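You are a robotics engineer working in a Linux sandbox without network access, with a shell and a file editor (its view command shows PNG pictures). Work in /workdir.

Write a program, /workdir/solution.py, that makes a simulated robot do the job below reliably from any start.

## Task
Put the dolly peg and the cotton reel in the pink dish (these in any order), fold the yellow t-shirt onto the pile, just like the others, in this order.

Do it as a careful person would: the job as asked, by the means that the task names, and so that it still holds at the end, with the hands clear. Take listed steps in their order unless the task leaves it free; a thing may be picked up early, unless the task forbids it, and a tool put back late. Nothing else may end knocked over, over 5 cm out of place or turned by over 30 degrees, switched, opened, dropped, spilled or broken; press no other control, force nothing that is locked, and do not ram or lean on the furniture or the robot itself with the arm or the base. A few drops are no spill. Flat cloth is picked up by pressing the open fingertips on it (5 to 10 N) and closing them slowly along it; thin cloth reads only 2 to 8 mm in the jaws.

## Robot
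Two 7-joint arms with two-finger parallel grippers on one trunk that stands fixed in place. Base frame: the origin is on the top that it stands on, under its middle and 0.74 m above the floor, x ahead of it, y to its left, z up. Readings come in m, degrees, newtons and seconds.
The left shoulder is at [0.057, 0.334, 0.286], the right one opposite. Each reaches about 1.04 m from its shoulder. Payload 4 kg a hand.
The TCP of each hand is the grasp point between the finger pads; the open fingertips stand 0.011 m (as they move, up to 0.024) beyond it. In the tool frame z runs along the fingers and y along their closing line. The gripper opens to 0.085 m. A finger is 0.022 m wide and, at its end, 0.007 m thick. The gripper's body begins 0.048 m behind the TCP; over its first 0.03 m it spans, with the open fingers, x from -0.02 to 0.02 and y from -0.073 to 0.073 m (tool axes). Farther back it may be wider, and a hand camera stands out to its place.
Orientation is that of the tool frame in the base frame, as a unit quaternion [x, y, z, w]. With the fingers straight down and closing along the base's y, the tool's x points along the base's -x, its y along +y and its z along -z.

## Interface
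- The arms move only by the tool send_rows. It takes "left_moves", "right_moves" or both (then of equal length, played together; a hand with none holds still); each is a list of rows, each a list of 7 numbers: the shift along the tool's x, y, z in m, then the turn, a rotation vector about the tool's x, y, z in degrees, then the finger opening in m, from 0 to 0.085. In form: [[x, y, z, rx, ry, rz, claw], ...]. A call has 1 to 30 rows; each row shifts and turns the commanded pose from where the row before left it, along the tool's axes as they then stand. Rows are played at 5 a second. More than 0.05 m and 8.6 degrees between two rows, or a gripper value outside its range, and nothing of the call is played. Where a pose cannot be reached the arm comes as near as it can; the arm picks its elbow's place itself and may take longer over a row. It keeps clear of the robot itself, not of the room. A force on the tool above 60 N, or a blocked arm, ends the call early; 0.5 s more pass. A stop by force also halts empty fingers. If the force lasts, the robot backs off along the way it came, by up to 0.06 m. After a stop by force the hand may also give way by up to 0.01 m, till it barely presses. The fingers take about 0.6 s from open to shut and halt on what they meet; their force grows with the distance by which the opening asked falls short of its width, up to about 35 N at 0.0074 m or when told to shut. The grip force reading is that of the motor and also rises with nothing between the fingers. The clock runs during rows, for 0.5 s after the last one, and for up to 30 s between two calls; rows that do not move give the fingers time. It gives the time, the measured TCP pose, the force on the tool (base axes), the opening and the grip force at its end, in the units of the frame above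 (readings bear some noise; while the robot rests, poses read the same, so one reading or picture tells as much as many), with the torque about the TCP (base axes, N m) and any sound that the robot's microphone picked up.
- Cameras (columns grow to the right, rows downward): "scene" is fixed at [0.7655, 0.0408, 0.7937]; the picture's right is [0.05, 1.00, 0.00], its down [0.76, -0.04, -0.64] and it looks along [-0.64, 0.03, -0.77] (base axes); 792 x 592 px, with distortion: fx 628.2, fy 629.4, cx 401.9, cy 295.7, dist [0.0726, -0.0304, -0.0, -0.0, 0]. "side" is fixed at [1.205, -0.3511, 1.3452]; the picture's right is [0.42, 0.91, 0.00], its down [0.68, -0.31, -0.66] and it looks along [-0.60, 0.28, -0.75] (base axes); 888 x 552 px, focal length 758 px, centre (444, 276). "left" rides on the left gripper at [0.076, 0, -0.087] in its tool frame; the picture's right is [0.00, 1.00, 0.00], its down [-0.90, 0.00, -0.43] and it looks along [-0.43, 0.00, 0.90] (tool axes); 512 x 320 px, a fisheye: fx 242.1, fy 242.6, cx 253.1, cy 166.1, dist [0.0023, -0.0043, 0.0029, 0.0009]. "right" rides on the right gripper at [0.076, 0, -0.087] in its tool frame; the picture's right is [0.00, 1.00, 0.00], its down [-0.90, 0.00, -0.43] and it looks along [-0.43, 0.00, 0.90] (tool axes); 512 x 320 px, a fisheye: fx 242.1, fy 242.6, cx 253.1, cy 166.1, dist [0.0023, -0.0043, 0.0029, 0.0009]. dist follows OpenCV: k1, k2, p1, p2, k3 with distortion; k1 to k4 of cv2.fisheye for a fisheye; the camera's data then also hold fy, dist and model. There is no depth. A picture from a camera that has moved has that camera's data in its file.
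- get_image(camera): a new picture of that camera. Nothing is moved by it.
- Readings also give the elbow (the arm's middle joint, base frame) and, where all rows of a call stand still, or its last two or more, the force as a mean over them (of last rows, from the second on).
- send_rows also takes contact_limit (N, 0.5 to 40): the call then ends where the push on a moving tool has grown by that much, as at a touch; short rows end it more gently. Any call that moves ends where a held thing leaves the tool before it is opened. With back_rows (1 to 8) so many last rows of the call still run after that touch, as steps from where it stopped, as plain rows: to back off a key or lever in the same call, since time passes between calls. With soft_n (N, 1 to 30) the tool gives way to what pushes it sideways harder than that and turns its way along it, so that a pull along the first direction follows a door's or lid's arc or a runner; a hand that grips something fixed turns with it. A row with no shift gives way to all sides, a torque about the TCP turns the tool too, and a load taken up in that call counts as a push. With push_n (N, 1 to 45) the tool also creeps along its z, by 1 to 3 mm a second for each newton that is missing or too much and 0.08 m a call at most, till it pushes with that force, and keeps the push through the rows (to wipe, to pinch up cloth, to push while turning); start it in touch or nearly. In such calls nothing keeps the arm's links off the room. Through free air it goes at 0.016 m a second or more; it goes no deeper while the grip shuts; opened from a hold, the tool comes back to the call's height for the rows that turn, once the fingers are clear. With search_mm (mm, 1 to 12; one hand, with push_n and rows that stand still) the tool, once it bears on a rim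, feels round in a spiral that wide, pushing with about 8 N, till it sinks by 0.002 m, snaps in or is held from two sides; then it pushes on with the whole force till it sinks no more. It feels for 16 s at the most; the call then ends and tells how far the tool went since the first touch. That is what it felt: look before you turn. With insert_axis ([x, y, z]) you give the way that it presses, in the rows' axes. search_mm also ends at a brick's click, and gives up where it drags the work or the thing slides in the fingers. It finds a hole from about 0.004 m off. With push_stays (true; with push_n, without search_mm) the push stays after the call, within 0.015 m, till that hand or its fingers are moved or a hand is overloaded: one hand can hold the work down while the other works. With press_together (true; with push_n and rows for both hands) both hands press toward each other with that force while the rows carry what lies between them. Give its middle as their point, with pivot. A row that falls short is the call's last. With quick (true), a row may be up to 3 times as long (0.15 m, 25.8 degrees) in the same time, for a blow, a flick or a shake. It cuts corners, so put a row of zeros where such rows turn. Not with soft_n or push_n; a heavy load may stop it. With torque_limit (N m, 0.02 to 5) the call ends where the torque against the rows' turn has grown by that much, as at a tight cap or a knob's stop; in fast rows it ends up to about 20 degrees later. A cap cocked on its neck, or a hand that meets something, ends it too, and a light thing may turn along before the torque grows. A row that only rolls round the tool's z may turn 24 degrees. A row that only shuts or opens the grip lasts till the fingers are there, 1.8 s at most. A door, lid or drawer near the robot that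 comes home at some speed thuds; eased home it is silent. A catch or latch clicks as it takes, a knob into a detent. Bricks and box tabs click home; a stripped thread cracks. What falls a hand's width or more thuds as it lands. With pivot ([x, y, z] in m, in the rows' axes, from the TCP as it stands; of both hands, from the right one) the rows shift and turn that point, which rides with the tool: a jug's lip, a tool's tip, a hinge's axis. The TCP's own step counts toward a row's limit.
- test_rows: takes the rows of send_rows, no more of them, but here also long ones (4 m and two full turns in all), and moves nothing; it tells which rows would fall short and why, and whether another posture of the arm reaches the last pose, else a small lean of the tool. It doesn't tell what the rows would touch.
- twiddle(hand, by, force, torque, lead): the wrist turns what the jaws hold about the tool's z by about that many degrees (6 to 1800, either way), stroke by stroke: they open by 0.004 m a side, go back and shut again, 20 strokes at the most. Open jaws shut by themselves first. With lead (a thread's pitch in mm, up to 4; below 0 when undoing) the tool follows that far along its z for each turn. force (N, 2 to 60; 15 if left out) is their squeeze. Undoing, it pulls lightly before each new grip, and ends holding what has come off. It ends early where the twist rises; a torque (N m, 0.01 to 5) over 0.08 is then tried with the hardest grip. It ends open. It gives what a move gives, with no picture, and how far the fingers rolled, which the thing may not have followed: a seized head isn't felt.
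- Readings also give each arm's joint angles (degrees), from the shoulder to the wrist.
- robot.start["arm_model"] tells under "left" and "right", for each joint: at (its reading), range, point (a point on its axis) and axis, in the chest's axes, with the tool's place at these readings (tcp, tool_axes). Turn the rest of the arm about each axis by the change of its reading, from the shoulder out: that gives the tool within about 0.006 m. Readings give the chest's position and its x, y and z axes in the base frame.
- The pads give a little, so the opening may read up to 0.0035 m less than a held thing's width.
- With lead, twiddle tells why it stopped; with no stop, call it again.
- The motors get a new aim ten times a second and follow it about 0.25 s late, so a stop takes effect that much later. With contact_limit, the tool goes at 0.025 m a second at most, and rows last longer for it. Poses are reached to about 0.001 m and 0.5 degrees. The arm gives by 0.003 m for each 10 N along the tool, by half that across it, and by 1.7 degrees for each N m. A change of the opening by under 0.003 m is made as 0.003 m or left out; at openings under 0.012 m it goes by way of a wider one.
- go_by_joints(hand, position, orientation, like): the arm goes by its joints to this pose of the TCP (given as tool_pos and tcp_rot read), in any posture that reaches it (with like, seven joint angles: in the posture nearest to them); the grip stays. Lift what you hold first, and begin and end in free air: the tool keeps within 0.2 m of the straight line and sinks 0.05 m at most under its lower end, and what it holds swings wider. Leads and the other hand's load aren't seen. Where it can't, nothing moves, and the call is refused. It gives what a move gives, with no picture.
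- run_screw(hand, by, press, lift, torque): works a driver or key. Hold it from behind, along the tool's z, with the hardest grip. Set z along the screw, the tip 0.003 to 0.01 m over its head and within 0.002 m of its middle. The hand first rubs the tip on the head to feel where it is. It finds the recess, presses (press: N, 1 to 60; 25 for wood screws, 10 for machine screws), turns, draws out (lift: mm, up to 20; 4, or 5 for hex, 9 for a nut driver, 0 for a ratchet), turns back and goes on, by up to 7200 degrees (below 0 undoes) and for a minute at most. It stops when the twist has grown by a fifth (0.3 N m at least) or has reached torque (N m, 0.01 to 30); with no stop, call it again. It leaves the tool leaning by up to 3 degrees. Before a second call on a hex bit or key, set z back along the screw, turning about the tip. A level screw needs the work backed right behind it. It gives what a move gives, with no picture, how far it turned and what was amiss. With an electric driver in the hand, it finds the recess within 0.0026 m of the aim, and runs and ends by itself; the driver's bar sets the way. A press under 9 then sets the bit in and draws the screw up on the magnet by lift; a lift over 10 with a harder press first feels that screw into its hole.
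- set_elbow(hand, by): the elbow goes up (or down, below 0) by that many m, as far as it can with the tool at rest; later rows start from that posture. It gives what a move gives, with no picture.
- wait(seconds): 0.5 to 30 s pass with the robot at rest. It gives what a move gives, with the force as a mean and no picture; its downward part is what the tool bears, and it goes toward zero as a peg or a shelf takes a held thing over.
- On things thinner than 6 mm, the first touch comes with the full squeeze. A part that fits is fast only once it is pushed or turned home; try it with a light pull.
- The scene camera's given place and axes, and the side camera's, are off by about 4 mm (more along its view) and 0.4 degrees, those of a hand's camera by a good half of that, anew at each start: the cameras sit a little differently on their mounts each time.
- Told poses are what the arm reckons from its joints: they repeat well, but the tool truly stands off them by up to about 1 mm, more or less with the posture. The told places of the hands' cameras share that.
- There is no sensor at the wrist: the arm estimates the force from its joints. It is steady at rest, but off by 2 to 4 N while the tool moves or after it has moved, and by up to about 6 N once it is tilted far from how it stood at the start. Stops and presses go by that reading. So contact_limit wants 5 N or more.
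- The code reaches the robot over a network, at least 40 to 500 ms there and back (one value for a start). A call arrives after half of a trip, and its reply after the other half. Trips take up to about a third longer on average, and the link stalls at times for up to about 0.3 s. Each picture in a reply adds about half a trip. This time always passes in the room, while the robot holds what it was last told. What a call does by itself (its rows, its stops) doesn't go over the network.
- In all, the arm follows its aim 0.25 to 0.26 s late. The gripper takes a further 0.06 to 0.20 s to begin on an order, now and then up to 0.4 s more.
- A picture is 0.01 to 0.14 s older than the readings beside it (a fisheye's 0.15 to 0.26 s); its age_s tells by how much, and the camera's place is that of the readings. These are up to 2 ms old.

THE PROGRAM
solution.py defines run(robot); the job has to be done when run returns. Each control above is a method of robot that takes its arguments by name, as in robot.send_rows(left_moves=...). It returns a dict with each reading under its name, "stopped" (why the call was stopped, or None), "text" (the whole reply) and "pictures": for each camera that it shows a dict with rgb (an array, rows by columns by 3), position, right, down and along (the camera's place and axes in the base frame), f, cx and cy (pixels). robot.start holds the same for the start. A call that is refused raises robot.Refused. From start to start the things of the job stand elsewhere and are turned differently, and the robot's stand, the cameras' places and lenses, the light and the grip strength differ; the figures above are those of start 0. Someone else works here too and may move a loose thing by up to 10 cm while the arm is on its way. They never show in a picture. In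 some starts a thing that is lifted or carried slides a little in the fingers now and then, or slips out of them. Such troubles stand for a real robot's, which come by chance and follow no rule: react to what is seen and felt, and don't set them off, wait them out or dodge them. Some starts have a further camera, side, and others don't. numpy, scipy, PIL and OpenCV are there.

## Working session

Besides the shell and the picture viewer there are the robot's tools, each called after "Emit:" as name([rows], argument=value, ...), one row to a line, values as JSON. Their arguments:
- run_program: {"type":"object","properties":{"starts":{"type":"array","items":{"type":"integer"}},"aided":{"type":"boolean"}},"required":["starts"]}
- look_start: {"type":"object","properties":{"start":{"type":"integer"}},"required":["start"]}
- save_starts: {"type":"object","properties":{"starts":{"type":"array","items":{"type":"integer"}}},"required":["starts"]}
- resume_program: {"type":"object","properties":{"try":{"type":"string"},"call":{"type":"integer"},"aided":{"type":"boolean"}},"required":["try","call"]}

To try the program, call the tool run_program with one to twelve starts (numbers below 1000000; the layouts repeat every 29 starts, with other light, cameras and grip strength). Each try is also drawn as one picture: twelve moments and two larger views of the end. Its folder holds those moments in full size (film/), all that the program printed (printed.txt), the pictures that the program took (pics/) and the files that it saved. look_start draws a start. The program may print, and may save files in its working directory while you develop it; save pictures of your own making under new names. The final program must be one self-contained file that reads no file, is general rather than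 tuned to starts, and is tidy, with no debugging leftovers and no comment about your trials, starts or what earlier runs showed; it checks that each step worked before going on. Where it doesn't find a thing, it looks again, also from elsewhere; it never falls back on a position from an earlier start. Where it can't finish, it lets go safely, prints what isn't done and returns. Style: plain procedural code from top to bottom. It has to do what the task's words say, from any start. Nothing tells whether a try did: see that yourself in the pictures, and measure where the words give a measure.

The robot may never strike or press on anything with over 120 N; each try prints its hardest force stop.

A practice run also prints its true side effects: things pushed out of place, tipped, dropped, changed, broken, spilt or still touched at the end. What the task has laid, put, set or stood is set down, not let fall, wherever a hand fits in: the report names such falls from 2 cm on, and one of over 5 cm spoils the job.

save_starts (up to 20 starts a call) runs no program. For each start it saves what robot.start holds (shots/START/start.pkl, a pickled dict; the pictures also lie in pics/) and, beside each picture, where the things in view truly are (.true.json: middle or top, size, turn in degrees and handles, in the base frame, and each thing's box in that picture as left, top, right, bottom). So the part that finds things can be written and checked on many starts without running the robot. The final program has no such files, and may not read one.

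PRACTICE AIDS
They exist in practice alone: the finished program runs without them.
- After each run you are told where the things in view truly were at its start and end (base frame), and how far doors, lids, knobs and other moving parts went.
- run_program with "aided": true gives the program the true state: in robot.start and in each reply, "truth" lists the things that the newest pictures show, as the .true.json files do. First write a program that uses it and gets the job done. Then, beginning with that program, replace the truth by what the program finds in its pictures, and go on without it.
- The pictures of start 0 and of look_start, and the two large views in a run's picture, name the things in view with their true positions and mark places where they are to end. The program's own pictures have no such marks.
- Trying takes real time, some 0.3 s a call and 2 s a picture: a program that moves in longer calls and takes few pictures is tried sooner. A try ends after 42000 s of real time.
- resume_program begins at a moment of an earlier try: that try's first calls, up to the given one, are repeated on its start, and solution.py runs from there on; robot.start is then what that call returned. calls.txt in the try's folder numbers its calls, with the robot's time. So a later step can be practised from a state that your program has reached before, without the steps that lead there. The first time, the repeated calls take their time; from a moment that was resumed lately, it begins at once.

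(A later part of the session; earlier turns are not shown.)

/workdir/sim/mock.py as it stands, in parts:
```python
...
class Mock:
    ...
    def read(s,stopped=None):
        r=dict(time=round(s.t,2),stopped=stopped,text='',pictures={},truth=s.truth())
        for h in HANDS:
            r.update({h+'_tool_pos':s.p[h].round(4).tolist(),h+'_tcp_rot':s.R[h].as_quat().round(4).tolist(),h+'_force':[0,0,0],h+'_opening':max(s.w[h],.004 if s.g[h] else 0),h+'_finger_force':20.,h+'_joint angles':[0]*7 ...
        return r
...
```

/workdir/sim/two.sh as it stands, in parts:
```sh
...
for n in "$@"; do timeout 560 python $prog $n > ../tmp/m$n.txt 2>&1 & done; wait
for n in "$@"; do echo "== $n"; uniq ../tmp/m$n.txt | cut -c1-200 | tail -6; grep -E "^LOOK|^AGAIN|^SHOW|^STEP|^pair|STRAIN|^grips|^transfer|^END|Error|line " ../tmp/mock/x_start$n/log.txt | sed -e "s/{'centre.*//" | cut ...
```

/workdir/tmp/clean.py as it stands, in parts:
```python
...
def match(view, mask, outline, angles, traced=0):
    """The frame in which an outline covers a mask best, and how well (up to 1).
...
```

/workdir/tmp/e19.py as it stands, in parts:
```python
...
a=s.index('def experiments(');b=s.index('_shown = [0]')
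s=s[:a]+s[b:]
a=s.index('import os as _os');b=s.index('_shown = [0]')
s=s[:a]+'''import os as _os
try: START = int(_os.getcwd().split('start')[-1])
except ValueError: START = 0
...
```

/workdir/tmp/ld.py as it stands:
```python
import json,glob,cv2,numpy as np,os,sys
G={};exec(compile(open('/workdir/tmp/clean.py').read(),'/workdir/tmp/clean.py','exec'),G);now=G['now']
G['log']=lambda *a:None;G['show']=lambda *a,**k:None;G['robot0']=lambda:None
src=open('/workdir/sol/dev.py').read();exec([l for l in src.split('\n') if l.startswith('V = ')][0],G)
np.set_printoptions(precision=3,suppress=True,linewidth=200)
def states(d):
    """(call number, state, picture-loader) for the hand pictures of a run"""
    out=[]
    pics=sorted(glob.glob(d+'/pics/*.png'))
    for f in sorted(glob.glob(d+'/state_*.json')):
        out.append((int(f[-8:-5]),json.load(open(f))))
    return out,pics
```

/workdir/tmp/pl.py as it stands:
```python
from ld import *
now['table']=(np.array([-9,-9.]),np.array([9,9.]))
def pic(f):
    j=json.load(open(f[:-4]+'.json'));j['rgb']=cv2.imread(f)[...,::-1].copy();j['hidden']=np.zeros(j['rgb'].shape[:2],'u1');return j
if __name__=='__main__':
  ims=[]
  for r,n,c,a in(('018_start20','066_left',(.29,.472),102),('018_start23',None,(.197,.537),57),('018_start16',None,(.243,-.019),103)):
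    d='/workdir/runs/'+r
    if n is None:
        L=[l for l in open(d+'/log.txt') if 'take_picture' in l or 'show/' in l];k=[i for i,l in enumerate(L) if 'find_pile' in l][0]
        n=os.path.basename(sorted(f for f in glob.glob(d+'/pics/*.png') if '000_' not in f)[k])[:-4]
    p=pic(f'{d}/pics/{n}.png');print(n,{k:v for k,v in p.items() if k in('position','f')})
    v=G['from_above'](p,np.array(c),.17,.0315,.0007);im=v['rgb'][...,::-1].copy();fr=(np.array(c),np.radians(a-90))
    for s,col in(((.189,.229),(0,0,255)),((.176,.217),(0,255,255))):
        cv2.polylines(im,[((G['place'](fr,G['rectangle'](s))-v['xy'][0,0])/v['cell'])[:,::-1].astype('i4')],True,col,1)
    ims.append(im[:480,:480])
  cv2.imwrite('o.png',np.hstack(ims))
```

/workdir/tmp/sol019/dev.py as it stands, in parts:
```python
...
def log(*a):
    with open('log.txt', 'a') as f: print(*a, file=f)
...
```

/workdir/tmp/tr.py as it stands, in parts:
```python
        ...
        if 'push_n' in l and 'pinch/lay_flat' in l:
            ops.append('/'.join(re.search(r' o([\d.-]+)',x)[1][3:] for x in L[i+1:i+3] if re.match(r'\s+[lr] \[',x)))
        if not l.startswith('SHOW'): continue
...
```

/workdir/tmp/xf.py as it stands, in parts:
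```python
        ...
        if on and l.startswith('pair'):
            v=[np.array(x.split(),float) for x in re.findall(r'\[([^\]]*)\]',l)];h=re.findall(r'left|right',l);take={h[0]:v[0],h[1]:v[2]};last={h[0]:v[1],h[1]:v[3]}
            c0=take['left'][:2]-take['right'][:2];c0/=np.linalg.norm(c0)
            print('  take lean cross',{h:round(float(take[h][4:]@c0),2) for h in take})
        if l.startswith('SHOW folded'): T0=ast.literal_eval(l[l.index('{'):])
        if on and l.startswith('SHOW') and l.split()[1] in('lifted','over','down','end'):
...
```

```bash
cd /workdir && awk '/^grips/{k++} k==1{print; n++} n>60{exit}' runs/019_start40/log.txt | sed -e "s/{'centre.*//" | cut -c1-230; grep -E "^pair|^pile" runs/019_start40/log.txt | head -4
```

```text
grips [0.204 0.085 0.115 0.41 ] goal (array([0.27 , 0.619]), -1.5707963267948966) spots [0.189 0.218 0.485 0.293]
   STRAIN left 7.58 9 / 12 [ 0.189  0.218  0.093 -0.    -0.768  0.   ]
   STRAIN right 7.58 9 / 12 [ 0.485  0.293  0.093  3.142  0.419 -0.   ]
127 t=274.8 real=4117 press_and_shut/pinch/lay_flat {'left_moves': 30, 'right_moves': 30}
      l [0.2159, 0.2309, 0.1314] F[2.3, 2.3, -0.3] o0.04 g0.0 q[-3, 35, -26, 119, 0, 67, -24]
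      r [0.4851, 0.2381, 0.1381] F[0.3, -0.6, -0.1] o0.04 g0.1 q[34, 57, -39, 59, 30, 55, 98]
      # right hand out of reach, approached as far as the arm can: row 25 (row 25: the arm would meet the other arm; short by 0.012 m and 7.0 degrees)
128 t=275.6 real=4120 press_and_shut/pinch/lay_flat {'left_moves': 7, 'right_moves': 7}
      l [0.2162, 0.231, 0.1316] F[2.4, 2.2, -0.3] o0.04 g0.0 q[-3, 35, -26, 119, 0, 67, -23]
      r [0.485, 0.2379, 0.1382] F[0.3, -0.2, 0.2] o0.04 g0.1 q[34, 57, -39, 60, 30, 55, 98]
      # left hand out of reach, approached as far as the arm can: row 1 (row 1: the arm would meet the other arm; short by 0.009 m and 1.0 degrees)
      # right hand out of reach, approached as far as the arm can: row 1 (row 1: the arm would meet the other arm; short by 0.015 m and 8.0 degrees)
129 t=276.4 real=4124 press_and_shut/pinch/lay_flat {'left_moves': 7, 'right_moves': 7}
      l [0.2162, 0.231, 0.1316] F[2.4, 2.2, -0.3] o0.04 g0.0 q[-3, 35, -26, 119, 0, 67, -23]
      r [0.485, 0.238, 0.1381] F[0.3, -0.3, 0.1] o0.04 g0.2 q[34, 57, -39, 60, 30, 55, 98]
      # left hand out of reach, approached as far as the arm can: row 1 (row 1: the arm would meet the other arm; short by 0.01 m and 2.0 degrees)
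      # right hand out of reach, approached as far as the arm can: row 1 (row 1: the arm would meet the other arm; short by 0.014 m and 7.0 degrees)
130 t=277.2 real=4127 press_and_shut/pinch/lay_flat {'left_moves': 7, 'right_moves': 7}
      l [0.2161, 0.231, 0.1316] F[2.4, 2.3, -0.3] o0.04 g0.1 q[-3, 35, -26, 119, 0, 67, -23]
      r [0.485, 0.2379, 0.1381] F[0.4, -0.2, 0.2] o0.04 g0.1 q[34, 57, -39, 60, 30, 55, 98]
      # left hand out of reach, approached as far as the arm can: row 1 (row 1: the arm would meet the other arm; short by 0.01 m and 2.0 degrees)
      # right hand out of reach, approached as far as the arm can: row 1 (row 1: the arm would meet the other arm; short by 0.014 m and 7.0 degrees)
131 t=278.0 real=4130 press_and_shut/pinch/lay_flat {'left_moves': 6, 'right_moves': 6}
      l [0.2162, 0.231, 0.1316] F[2.4, 2.2, -0.3] o0.04 g0.0 q[-3, 35, -26, 119, 0, 67, -23]
      r [0.485, 0.238, 0.1381] F[0.4, -0.2, 0.2] o0.04 g0.1 q[34, 57, -39, 60, 30, 55, 98]
      # left hand out of reach, approached as far as the arm can: row 1 (row 1: the arm would meet the other arm; short by 0.011 m and 2.0 degrees)
      # right hand out of reach, approached as far as the arm can: row 1 (row 1: the arm would meet the other arm; short by 0.016 m and 8.0 degrees)
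132 t=278.7 real=4133 press_and_shut/pinch/lay_flat {'left_moves': 6, 'right_moves': 6}
      l [0.2161, 0.231, 0.1316] F[2.4, 2.2, -0.3] o0.04 g0.0 q[-3, 35, -26, 119, 0, 67, -23]
      r [0.485, 0.238, 0.1381] F[0.4, -0.2, 0.2] o0.04 g0.0 q[34, 57, -39, 60, 30, 55, 98]
      STOP stopped in row 1 (left hand): the arm was blocked (arm near the other arm); the commanded pose is now the measured one
      # left hand out of reach, approached as far as the arm can: row 1 (row 1: the arm would meet the other arm; short by 0.009 m and 1.0 degrees)
      # right hand out of reach, approached as far as the arm can: row 1 (row 1: the arm would meet the other arm; short by 0.011 m and 4.0 degrees)
      # stops so far: 1
      # stopped in row 1 (left hand): the arm was blocked (arm near the other arm); the commanded pose is now the measured one
133 t=280.7 real=4141 press_and_shut/pinch/lay_flat {'left_moves': 4, 'right_moves': 4, 'push_n': 8}
      l [0.2121, 0.231, 0.1276] F[2.0, 2.3, 0.4] o0.0 g27.1 q[-3, 36, -26, 120, 0, 66, -24]
      r [0.486, 0.241, 0.1297] F[0.9, -1.4, 1.3] o0.0 g27.2 q[34, 58, -39, 59, 30, 54, 98]
      # stops so far: 1
   STRAIN left 6.93 0 / 5 [ 0.196  0.231  0.109  0.002 -0.713  0.005]
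   STRAIN right 6.93 0 / 5 [0.488 0.249 0.107 2.867 0.07  0.319]
134 t=282.0 real=4146 press_and_shut/pinch/lay_flat {'left_moves': 8, 'right_moves': 8}
      l [0.2123, 0.2311, 0.1254] F[1.8, 2.1, 0.7] o0.04 g0.1 q[-3, 36, -26, 120, 0, 66, -23]
      r [0.4859, 0.241, 0.1294] F[1.2, -1.4, 1.4] o0.04 g0.1 q[34, 58, -39, 59, 30, 54, 98]
      # right hand out of reach, approached as far as the arm can: row 1 (row 1: the arm would meet the other arm; short by 0.014 m and 7.0 degrees)
      # stops so far: 1
135 t=282.8 real=4150 press_and_shut/pinch/lay_flat {'left_moves': 7, 'right_moves': 7}
      l [0.2124, 0.231, 0.1254] F[1.8, 2.1, 0.7] o0.04 g0.1 q[-3, 36, -26, 120, 0, 66, -23]
      r [0.4859, 0.241, 0.1294] F[1.1, -1.5, 1.4] o0.04 g0.1 q[34, 58, -39, 59, 30, 54, 98]
      # left hand out of reach, approached as far as the arm can: row 1 (row 1: the arm would meet the other arm; short by 0.005 m and 1.0 degrees)
      # right hand out of reach, approached as far as the arm can: row 1 (row 1: the arm would meet the other arm; short by 0.015 m and 7.0 degrees)
      # stops so far: 1
136 t=283.6 real=4153 press_and_shut/pinch/lay_flat {'left_moves': 7, 'right_moves': 7}
      l [0.2124, 0.231, 0.1254] F[1.9, 2.0, 0.7] o0.04 g0.0 q[-3, 36, -26, 120, 0, 66, -23]
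      r [0.4859, 0.241, 0.1294] F[1.0, -1.4, 1.4] o0.04 g0.1 q[34, 58, -39, 59, 30, 54, 98]
      # left hand out of reach, approached as far as the arm can: row 1 (row 1: the arm would meet the other arm; short by 0.007 m and 1.0 degrees)
      # right hand out of reach, approached as far as the arm can: row 1 (row 1: the arm would meet the other arm; short by 0.014 m and 7.0 degrees)
      # stops so far: 1
137 t=284.5 real=4156 press_and_shut/pinch/lay_flat {'left_moves': 7, 'right_moves': 7}
      l [0.2124, 0.231, 0.1254] F[1.9, 2.0, 0.7] o0.04 g0.0 q[-3, 36, -26, 120, 0, 66, -23]
      r [0.4859, 0.241, 0.1294] F[1.1, -1.4, 1.3] o0.04 g0.1 q[34, 58, -39, 59, 30, 54, 98]
pile [0.233 0.046] 195.0 work [0.27  0.409]
pair 24.76 left [ 0.189  0.218  0.008 -0.    -0.768  0.   ] -> [ 0.294  0.534  0.018 -1.571] right [ 0.485  0.293  0.008  3.142  0.419 -0.   ] -> [0.205 0.209 0.018 1.571]
pair 20.82 left [ 0.191  0.22   0.008  0.    -0.768 -0.   ] -> [ 0.294  0.534  0.018 -1.571] right [0.486 0.294 0.008 0.    0.419 0.   ] -> [ 0.205  0.209  0.018 -1.571]
pair 24.74 left [ 0.189  0.218  0.008 -0.    -0.768  0.   ] -> [ 0.294  0.534  0.018 -1.571] right [ 0.485  0.293  0.008  3.142  0.419 -0.   ] -> [0.205 0.209 0.018 1.571]
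```

```bash
cd /workdir/tmp && cat cams.py; cat seq3.py; for s in 39 40 60 33 37 44; do echo == $s; grep -E "^pair" ../runs/019_start$s/log.txt | cut -c1-9 | tr '\n' ' '; echo; done; ls ../runs/019_start44/ | grep "^v" | tr '\n' ' '
```

```text
import cv2,glob,re,numpy as np,sys,ast
# cams.py batch start:v1,v2,... ... : camera crops + truth
b=sys.argv[1];rows=[];S=int(sys.argv[2]);W=max(len(a.split(',')) for a in sys.argv[3:])
for a in sys.argv[3:]:
    n,vs=a.split(':');ims=[]
    shows=[l for l in open(f'/workdir/runs/{b}_start{n}/log.txt').read().split('\n') if l.startswith('SHOW')]
    for v in vs.split(','):
        top=v.endswith('t');v=int(v.rstrip('t'));l=shows[v-1];t=l.split()[1];T=ast.literal_eval(l[l.index('{'):])
        print(n,v,l[5:l.index('{')],T['own_corners'],T['neck'])
        im=cv2.imread(f'/workdir/runs/{b}_start{n}/v{v:02d}_{t}_{"top" if top else "cam"}.png')
        if im is None: ims.append(np.zeros((S,S,3),'u1'));continue
        hsv=cv2.cvtColor(im,cv2.COLOR_BGR2HSV);m=(hsv[...,0]>19)&(hsv[...,0]<35)&(hsv[...,1]>160)
        k,l_,s,c=cv2.connectedComponentsWithStats(m.astype('u1'));j=1+s[1:,4].argmax();x,y,w,h=s[j,:4];r=int(max(w,h)*.6);cx,cy=x+w//2,y+h//2
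        P=cv2.copyMakeBorder(im,400,400,400,400,0);c=P[cy+400-r:cy+400+r,cx+400-r:cx+400+r];c=cv2.resize(c,(S,S),interpolation=cv2.INTER_CUBIC);cv2.putText(c,f'{n}/v{v} {t}',(2,14),0,.5,(0,0,255),1);ims.append(c)
    while len(ims)<W: ims.append(ims[0]*0)
    rows.append(np.hstack(ims))
cv2.imwrite('o.png',np.vstack(rows))
import cv2,glob,re,numpy as np,sys,ast,json
from pl import *
# seq3.py batch starts W : all top views of the spreading (looks and trails), with true corners
b=sys.argv[1];rows=[];W=int(sys.argv[3]);kinds=sys.argv[4].split(',') if len(sys.argv)>4 else ['trail','look']
for n in sys.argv[2].split(','):
    d=f'/workdir/runs/{b}_start{n}';L=open(d+'/log.txt').read().split('\n')
    work=np.array(re.findall(r'work \[(.*)\]',[l for l in L if l.startswith('pile')][0])[0].split(),float)
    calls=[l for l in L if "{'camera'" in l and re.match(r'\d+ t=',l)];files=sorted(f for f in glob.glob(d+'/pics/*.png') if '/000_' not in f)
    ims=[];lastk=-9
    for l,f in zip(calls,files):
        k=int(l.split()[0]);kind='trail' if 'look_at/trail' in l else 'look' if 'look_over/fold_sides' in l else None
        if kind not in kinds: continue
        s=json.load(open(d+'/state_%03d.json'%k));T=[t for t in s['truth'] if t['name']=='yellow t-shirt']
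        v=G['from_above'](pic(f),work+[.04,0],(.27,.36),.005,.0024);im=v['rgb'][...,::-1].copy()
        px=lambda p:tuple(int(a) for a in((np.array(p[:2])-v['xy'][0,0])/v['cell'])[::-1])
        if T and T[0].get('own_corners'):
            for j,p in enumerate(T[0]['own_corners']+[T[0]['neck']]): cv2.circle(im,px(p),3,((255,0,0),(255,160,0),(0,0,255),(255,0,255),(0,160,0))[j],-1)
        cv2.putText(im,f'{n}/{k} {kind}',(2,12),0,.45,(0,0,255),1)
        if kind=='look' and k-lastk<=2: ims.pop()
        lastk=k if kind=='look' else -9
        ims.append(im[:224,:300])
    while len(ims)%W: ims.append(ims[0]*0)
    rows+=[np.hstack(ims[i:i+W]) for i in range(0,len(ims),W)]
cv2.imwrite('o.png',np.vstack(rows))
== 39
pair 3.91 pair 0.11 pair 0.10 pair 0.12 pair 0.10 pair 0.10 pair 0.11 pair 0.10 pair 0.12 pair 0.09 pair 0.24 pair 0.38 
== 40
pair 24.7 pair 20.8 pair 24.7 pair 24.7 pair 24.7 pair 21.3 pair 21.1 pair 24.7 pair 24.6 pair 21.3 pair 20.8 pair 24.7 pair 20.7 pair 21.9 pair 24.7 pair 20.1 pair 24.7 pair 24.6 pair 21.2 
== 60
pair 2.90 pair 0.10 pair 0.11 pair 0.10 pair 0.09 pair 0.19 pair 0.84 
== 33
pair 0.09 pair 5.23 pair 0.11 pair 0.12 pair 0.10 pair 0.16 pair 2.40 
== 37
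pair 0.23 pair 0.13 pair 0.11 pair 0.10 pair 0.11 pair 0.09 pair 0.26 pair 0.59 
== 44
pair 0.17 
v01_trail_cam.png v01_trail_top.png v02_trail_cam.png v02_trail_top.png v03_trail_cam.png v03_trail_top.png v04_side_cam.png v04_side_top.png v05_trail_cam.png v05_trail_top.png v06_trail_cam.png v06_trail_top.png v07_trail_cam.png v07_trail_top.png v08_side_cam.png v08_side_top.png v09_side_top.png v10_trail_cam.png v10_trail_top.png v11_side_cam.png v11_side_top.png v12_trail_cam.png v12_trail_top.png v13_side_cam.png v13_side_top.png v14_trail_cam.png v14_trail_top.png v15_side_cam.png v15_side_top.png v16_trail_cam.png v16_trail_top.png v17_side_cam.png v17_side_top.png v18_side_top.png v19_trail_cam.png v19_trail_top.png v20_side_cam.png v20_side_top.png v21_side_top.png v22_trail_cam.png v22_trail_top.png v23_trail_cam.png v23_trail_top.png v24_side_cam.png v24_side_top.png v25_side_top.png v26_trail_cam.png v26_trail_top.png v27_side_cam.png v27_side_top.png v28_side_top.png v29_trail_cam.png v29_trail_top.png v30_side_cam.png v30_side_top.png v31_side_top.png v32_tee_top.png 
```

```bash
cd /workdir/tmp && python seq3.py 019 44 6
```

```text
(no output)
```

View /workdir/tmp/o.png

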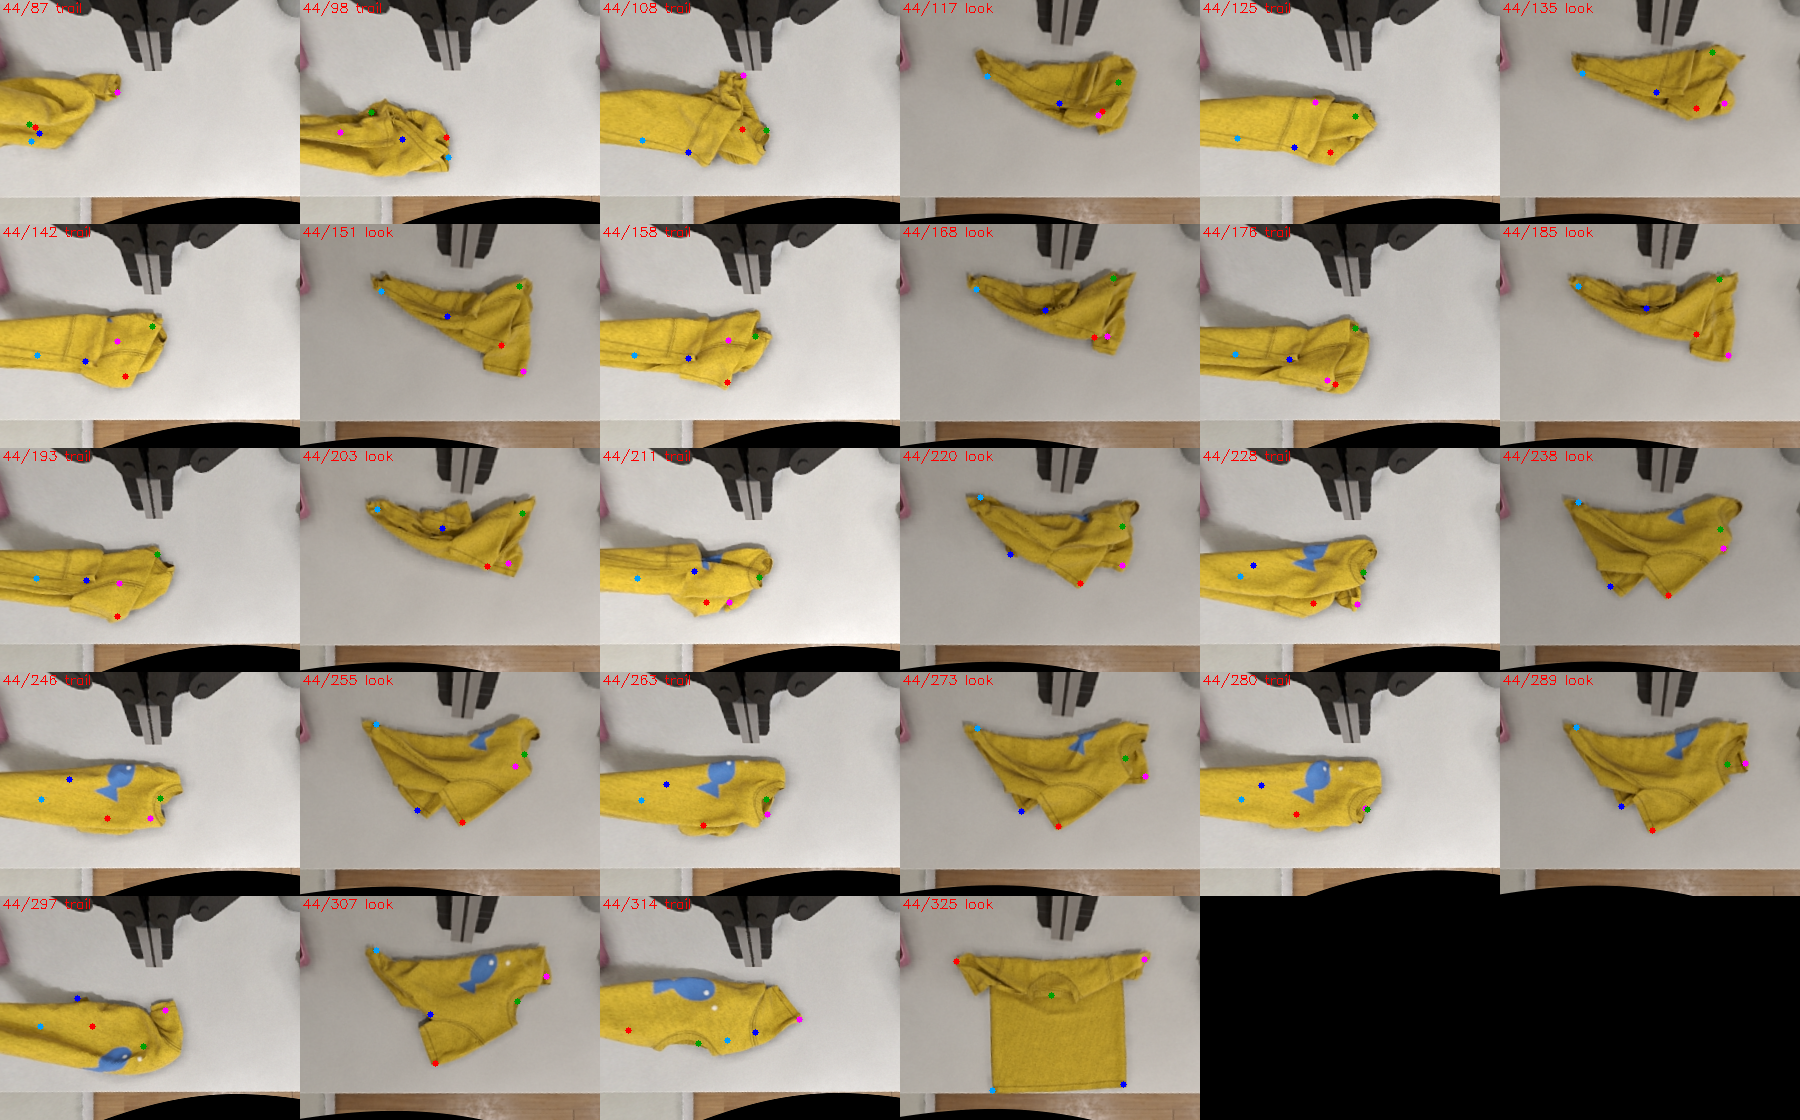

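```bash
cd /workdir/tmp && python seq3.py 019 37,60 6 && python -c "
import cv2;a=cv2.imread('o.png');print(a.shape)"
```

```text
(1568, 1800, 3)
```

View /workdir/tmp/o.png

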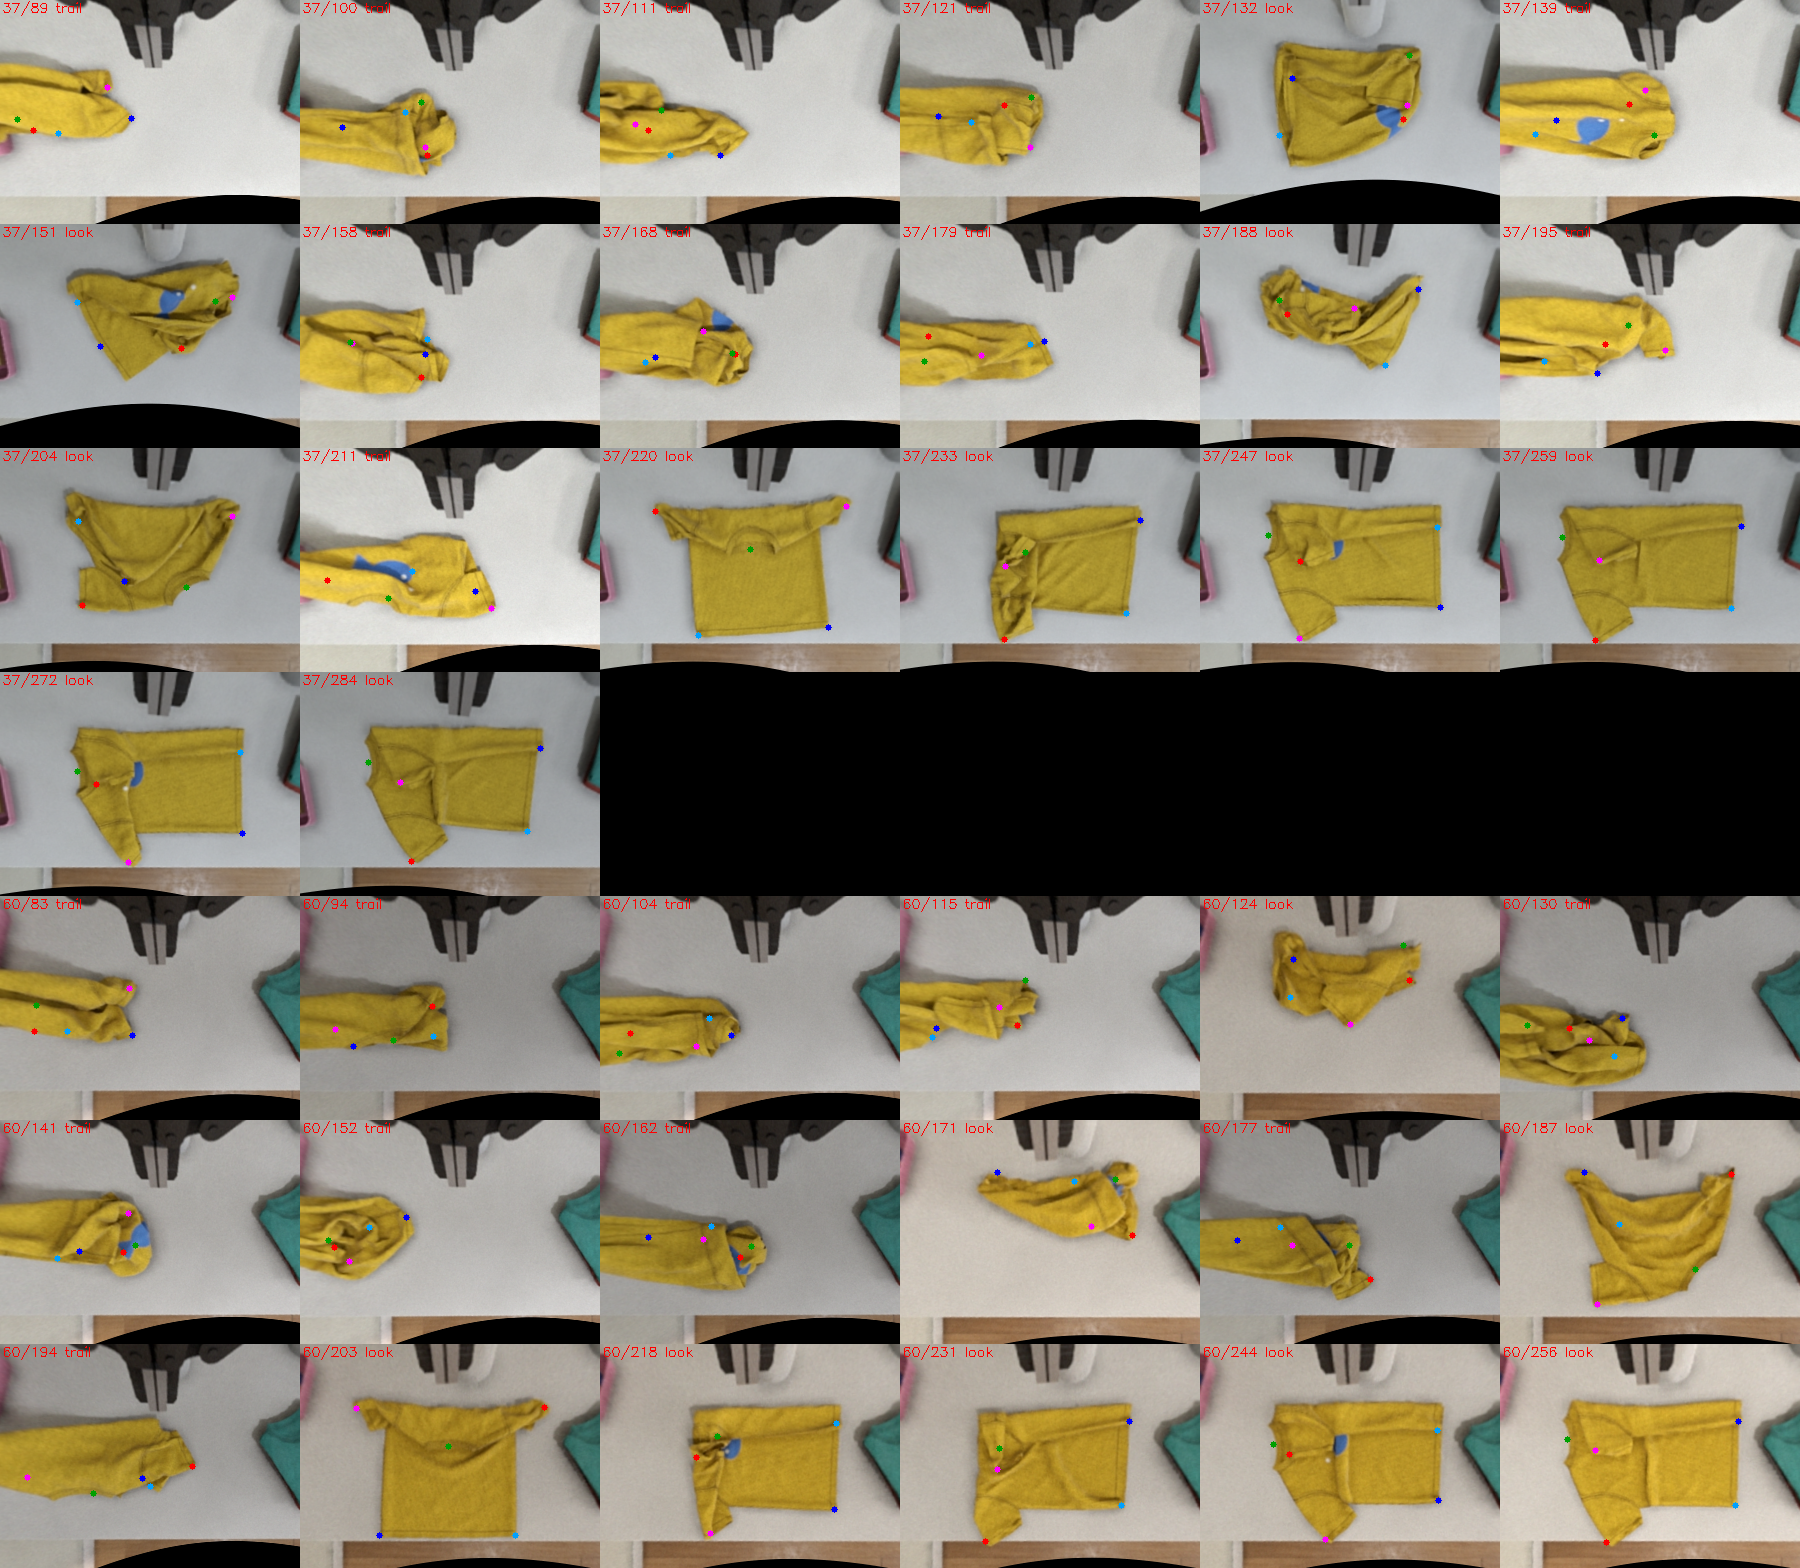

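```bash
cd /workdir/tmp && grep -l "quick" sol0*/*.py sol_011/* ../runs/*/calls.txt 2>/dev/null | head; python seq3.py 019 39,303,55,30 7 look && python -c "
import cv2;a=cv2.imread('o.png');print(a.shape)"
```

```text
(1792, 2100, 3)
```

View /workdir/tmp/o.png

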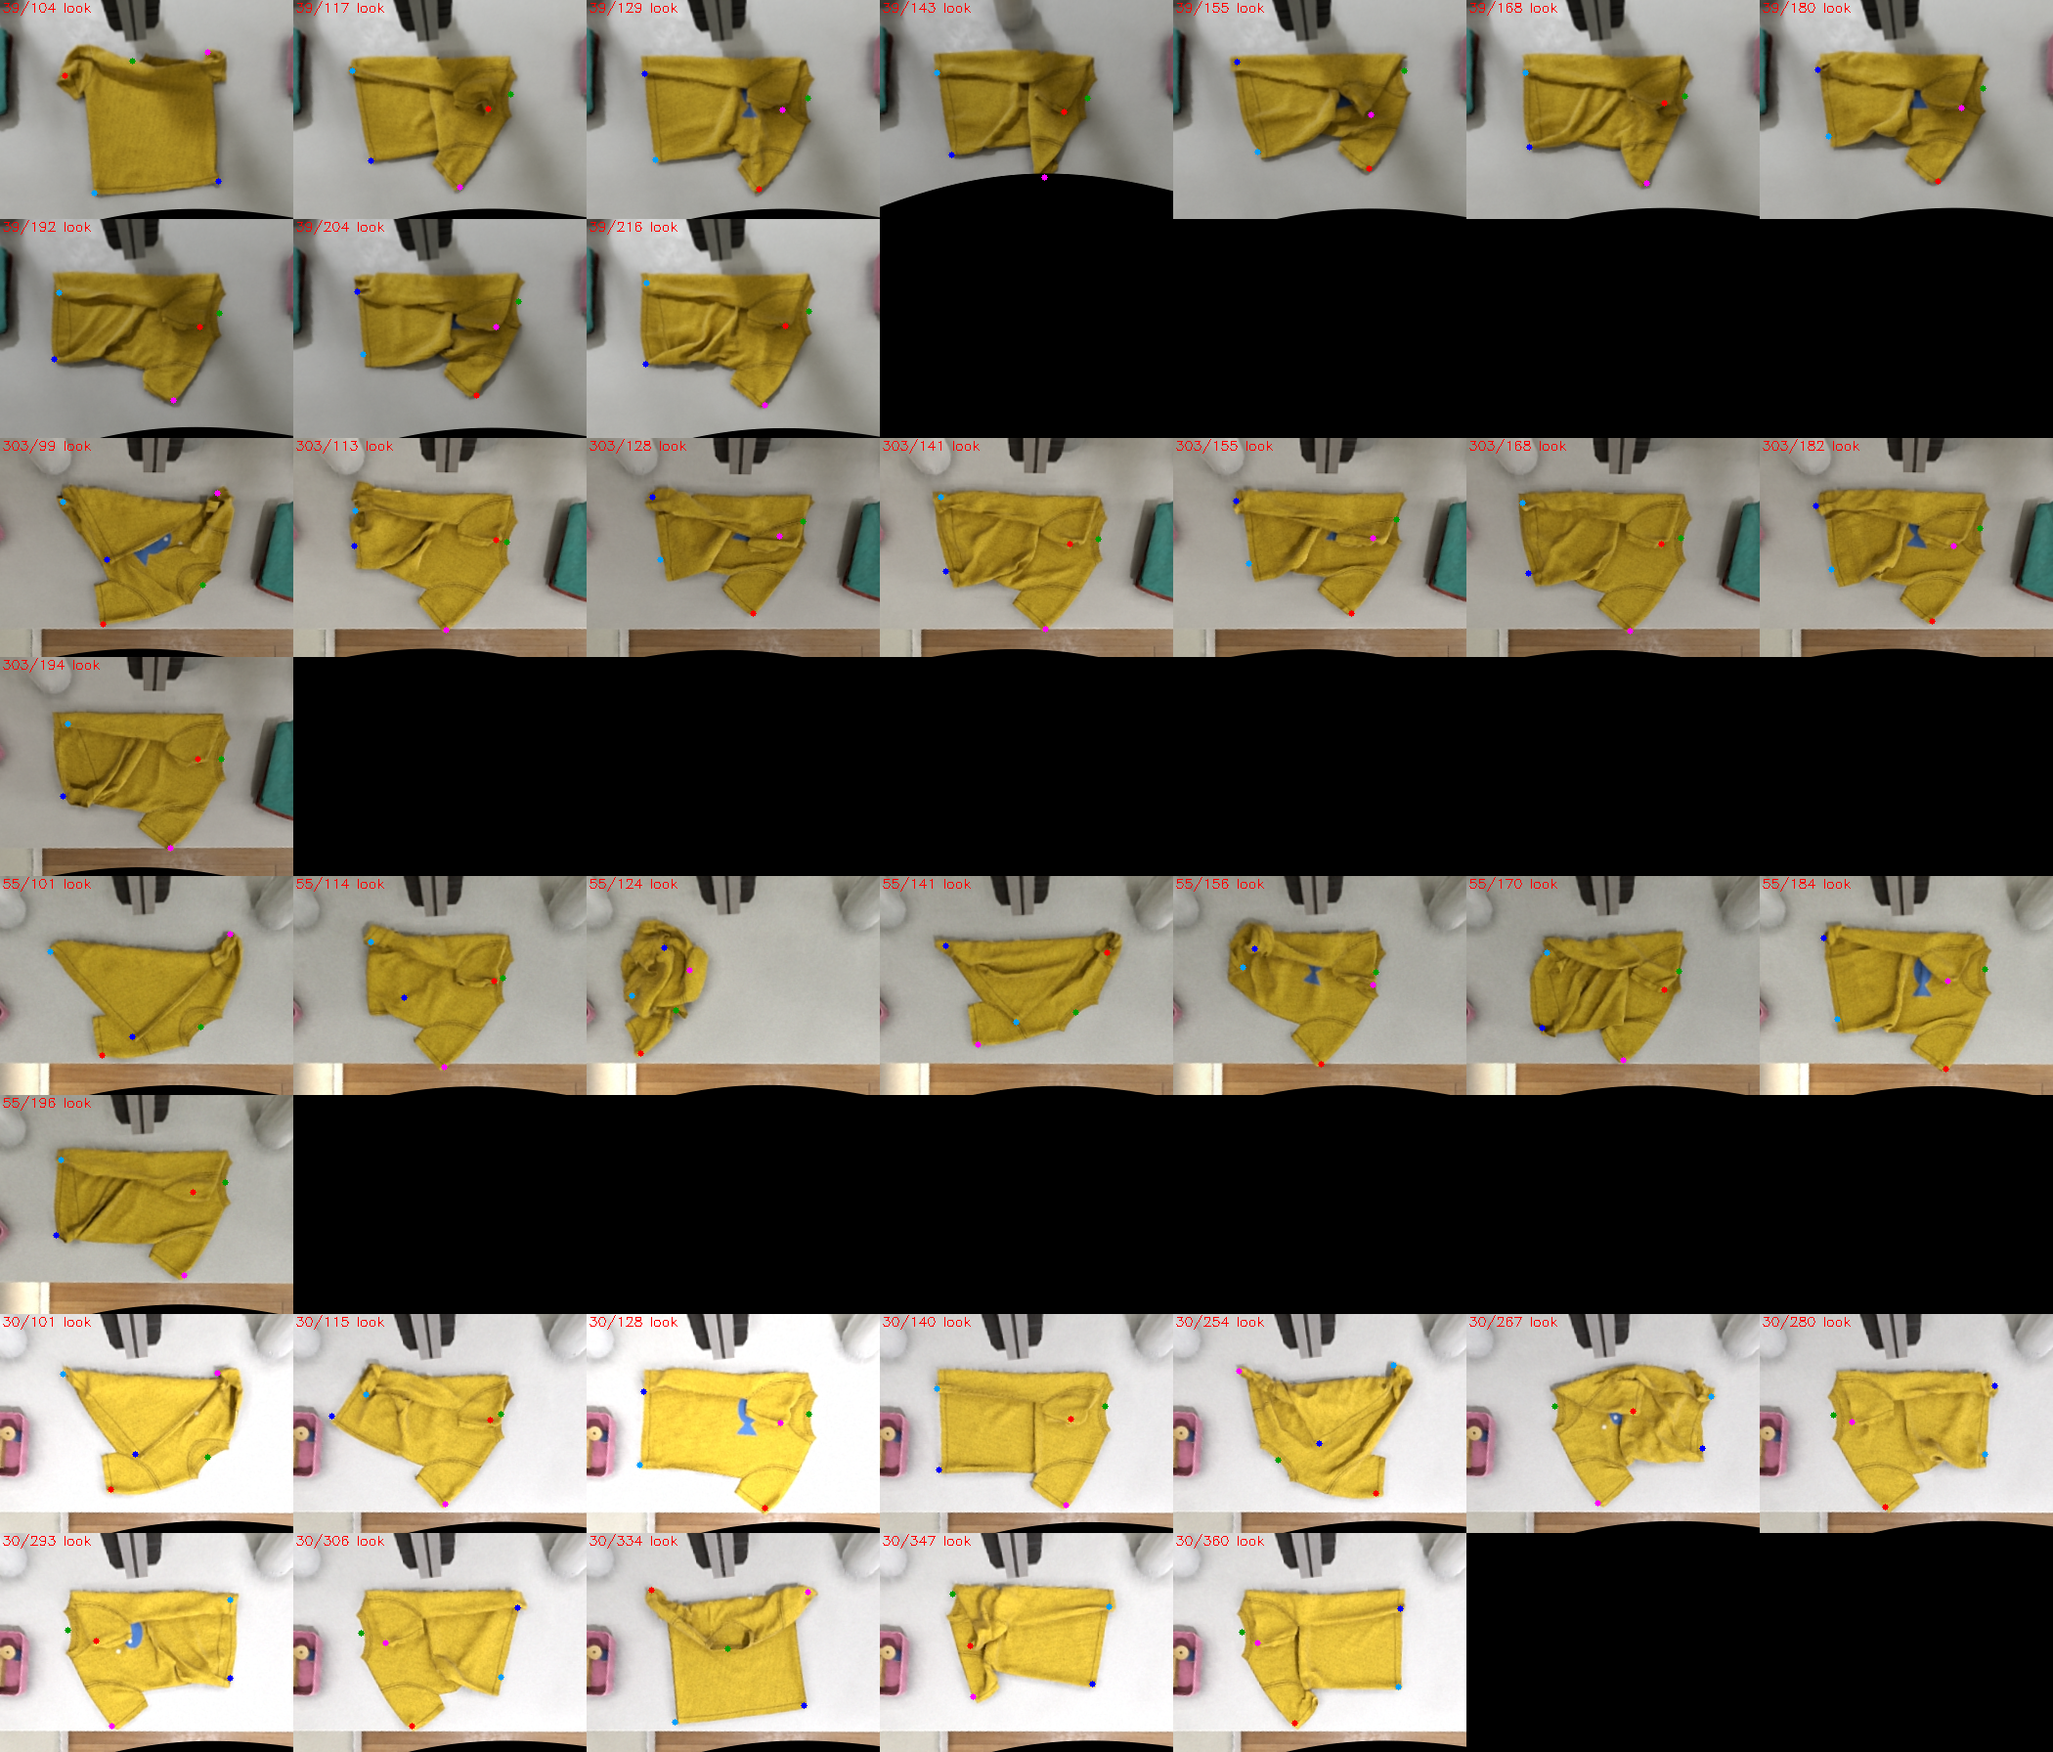

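```bash
cd /workdir/tmp && cat > hem.py <<'EOF'
from ld import *
import re,ast
unit=G['unit']
for r in sys.argv[1:]:
    d='/workdir/runs/'+r;L=open(d+'/log.txt').read().split('\n')
    F=[];out='';on=False
    for i,l in enumerate(L):
        if l.startswith('SHOW folded'): F.append((list(map(float,l.split()[2:5])),ast.literal_eval(l[l.index('{'):])))
        if l.startswith('spots'):
            on=True;sp=np.array(re.findall(r'\[(.*)\]',l)[0].split(),float).reshape(2,2);strip=[f for f in F if f[0][1]>.3][-1][0];sz,T=F[-1]
        if on and l.startswith('pair'):
            v=[np.array(x.split(),float) for x in re.findall(r'\[([^\]]*)\]',l)];h=re.findall(r'left|right',l);p0,p1=v[0][:2],v[2][:2]
            ang=np.arctan2(*(p1-p0)[::-1])-np.arctan2(*(sp[1]-sp[0])[::-1])+np.pi/2
            fr=(p0-G['place']((0,ang),sp[0]),ang)
            loc=lambda p:G['local'](fr,np.array(p)[...,:2])+[0,sz[1]/2]
            hem=loc(T['own_corners'][:2]);hem=hem[np.argsort(hem[:,0])]
            out=f'{r[:3]}/{r[9:]:4s} strip {strip[0]:.3f} {strip[1]:.3f} packet {sz[0]:.3f} {sz[1]:.3f} 2L-Ls {2*sz[1]-strip[1]:6.3f} hem {hem.ravel()} neck {loc(T["neck"])} spots {(sp+[0,sz[1]/2]).ravel()} {h[0][0]}{h[1][0]} '
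            h0=h[0][0]
        if on and re.match(r'\d+ t=',l) and ('push_n' in l or 'carry' in l):
            w=[re.findall(r' o([0-9.]+)',L[i+k])[0] for k in (1,2) if re.match(r'\s+[lr] \[',L[i+k])]
            out+=('P' if 'push_n' in l else 'c')+'/'.join('%.1f'%(1000*float(x)) for x in (w if h0=='l' else w[::-1]))+' '
        if on and l.startswith('SHOW lifted'): out+='L'+l.split()[2]+' '
        if on and (l.startswith('END') or l.startswith('SHOW folded')): print(out);on=False
EOF
python hem.py $(for s in 39 32 30 303 60 33 37 51 55 43; do echo 019_start$s; done) $(for s in 16 18 20 21 23 24 25 28 0; do echo 018_start$s; done)
```

```text
019/39   strip 0.154 0.401 packet 0.157 0.213 2L-Ls  0.025 hem [-0.045  0.048  0.047  0.042] neck [-0.003 -0.002] spots [-0.057  0.024  0.059  0.022] lr P6.4/6.8 c4.0/6.0 L0 c4.0/5.2 c4.0/5.2 
019/32   strip 0.170 0.411 packet 0.183 0.205 2L-Ls -0.001 hem [-0.034  0.008  0.062  0.023] neck [0.004 0.001] spots [-0.067  0.029  0.073  0.03 ] rl P9.0/8.3 c7.7/7.0 L0 c6.7/6.7 c6.4/6.7 
019/30   strip 0.190 0.409 packet 0.174 0.216 2L-Ls  0.023 hem [-0.049  0.04   0.049  0.052] neck [0.006 0.003] spots [-0.057  0.024  0.063  0.023] rl P5.9/3.3 c4.0/2.6 L0 c4.0/2.6 c3.6/2.6 
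019/303  strip 0.152 0.408 packet 0.155 0.215 2L-Ls  0.022 hem [-0.043  0.029  0.045  0.083] neck [-0.041  0.011] spots [-0.051  0.038  0.049  0.029] rl P4.7/6.2 c4.3/4.7 L0 c3.9/4.7 c3.9/4.7 
019/60   strip 0.180 0.416 packet 0.183 0.211 2L-Ls  0.006 hem [-0.036  0.038  0.04   0.031] neck [-0.002 -0.003] spots [-0.07   0.03   0.068  0.027] rl P7.6/7.6 c6.3/6.7 L0 c4.8/5.3 c4.8/5.3 c4.8/5.3 
019/33   strip 0.184 0.418 packet 0.193 0.206 2L-Ls -0.006 hem [-0.042  0.058  0.052  0.042] neck [0.    0.002] spots [-0.07   0.028  0.077  0.029] lr P4.7/4.7 c4.7/4.4 L0 c4.7/4.4 c4.4/3.9 c4.4/3.9 
019/37   strip 0.162 0.405 packet 0.162 0.220 2L-Ls  0.035 hem [-0.025  0.028  0.038  0.038] neck [-0.002 -0.002] spots [-0.061  0.023  0.063  0.022] rl P6.7/4.1 c5.9/4.1 L97 c5.2/3.7 c5.2/3.7 
019/51   strip 0.180 0.410 packet 0.182 0.212 2L-Ls  0.014 hem [-0.047  0.036  0.047  0.052] neck [ 0.002 -0.001] spots [-0.071  0.031  0.071  0.025] rl P3.3/5.9 c2.9/4.8 L0 c2.4/4.8 c2.4/4.8 
019/55   strip 0.160 0.404 packet 0.160 0.204 2L-Ls  0.004 hem [-0.072  0.045  0.033  0.034] neck [0.008 0.003] spots [-0.059  0.031  0.06   0.021] rl P4.4/4.0 c3.6/3.6 L0 c2.7/3.6 c2.7/3.6 
019/43   strip 0.182 0.414 packet 0.184 0.212 2L-Ls  0.010 hem [-0.059  0.034  0.053  0.052] neck [0.01  0.002] spots [-0.072  0.037  0.074  0.027] rl P5.9/7.2 c5.2/6.5 L0 c4.9/4.3 c4.3/4.3 
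018/16   strip 0.168 0.410 packet 0.170 0.202 2L-Ls -0.006 hem [-0.042  0.06   0.054 -0.005] neck [ 0.028 -0.002] spots [-0.048  0.03   0.065  0.027] rl P8.0/7.6 c6.9/7.6 L0 c6.0/7.1 c4.8/7.1 
018/18   strip 0.178 0.398 packet 0.186 0.186 2L-Ls -0.026 hem [-0.011  0.019  0.079  0.027] neck [ 0.007 -0.002] spots [-0.075  0.035  0.075  0.025] rl P9.9/7.9 c8.9/6.9 L0 c7.9/6.9 c7.9/6.9 
018/20   strip 0.174 0.409 packet 0.176 0.199 2L-Ls -0.011 hem [-0.047  0.045  0.043  0.001] neck [-0.003 -0.002] spots [-0.068  0.023  0.067  0.029] rl P7.9/4.8 c6.8/4.4 L0 c6.4/4.4 c6.4/4.4 
018/21   strip 0.163 0.414 packet 0.171 0.206 2L-Ls -0.002 hem [-0.034  0.041  0.038  0.038] neck [0.004 0.001] spots [-0.065  0.027  0.062  0.021] rl P8.0/5.2 c7.2/4.4 L0 c6.4/4.0 c6.8/4.4 
018/23   strip 0.184 0.409 packet 0.186 0.202 2L-Ls -0.005 hem [-0.027  0.007  0.051  0.018] neck [ 0.005 -0.003] spots [-0.075  0.033  0.077  0.031] rl P5.6/3.8 c4.6/3.8 L795 c4.6/3.8 
018/23   strip 0.184 0.409 packet 0.200 0.208 2L-Ls  0.007 hem [-0.034  0.009  0.051  0.018] neck [-0.01  -0.004] spots [-0.079  0.022  0.083  0.036] rl P3.2/6.3 c3.2/4.6 L0 c2.8/3.8 c2.8/3.8 c2.8/3.8 
018/24   strip 0.175 0.404 packet 0.174 0.198 2L-Ls -0.008 hem [-0.051 -0.005  0.036  0.016] neck [-0.005 -0.004] spots [-0.07   0.022  0.068  0.03 ] rl P4.3/7.6 c4.0/7.2 L0 c4.0/6.8 c4.0/7.2 
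018/25   strip 0.165 0.420 packet 0.169 0.205 2L-Ls -0.010 hem [-0.034 -0.01   0.027 -0.003] neck [-0.026  0.011] spots [-0.064  0.024  0.066  0.027] rl P4.8/6.4 c4.4/6.0 L0 c4.4/5.6 c4.4/5.6 
018/28   strip 0.168 0.415 packet 0.166 0.200 2L-Ls -0.015 hem [-0.028 -0.007  0.036  0.023] neck [0.012 0.006] spots [-0.061  0.023  0.065  0.023] rl P4.0/7.2 c4.0/6.5 L602 c4.0/6.1 
018/28   strip 0.168 0.415 packet 0.182 0.196 2L-Ls -0.023 hem [-0.033 -0.002  0.036  0.017] neck [0.029 0.002] spots [-0.072  0.018  0.074  0.022] rl P4.3/7.6 c4.3/6.1 L0 c4.0/4.7 c4.0/4.7 
018/0    strip 0.176 0.407 packet 0.197 0.211 2L-Ls  0.015 hem [-0.055  0.031  0.042  0.031] neck [-0.014 -0.003] spots [-0.079  0.028  0.075  0.028] rl P2.9/7.7 c2.6/7.0 L4 c2.6/7.0 c2.6/7.0 
```

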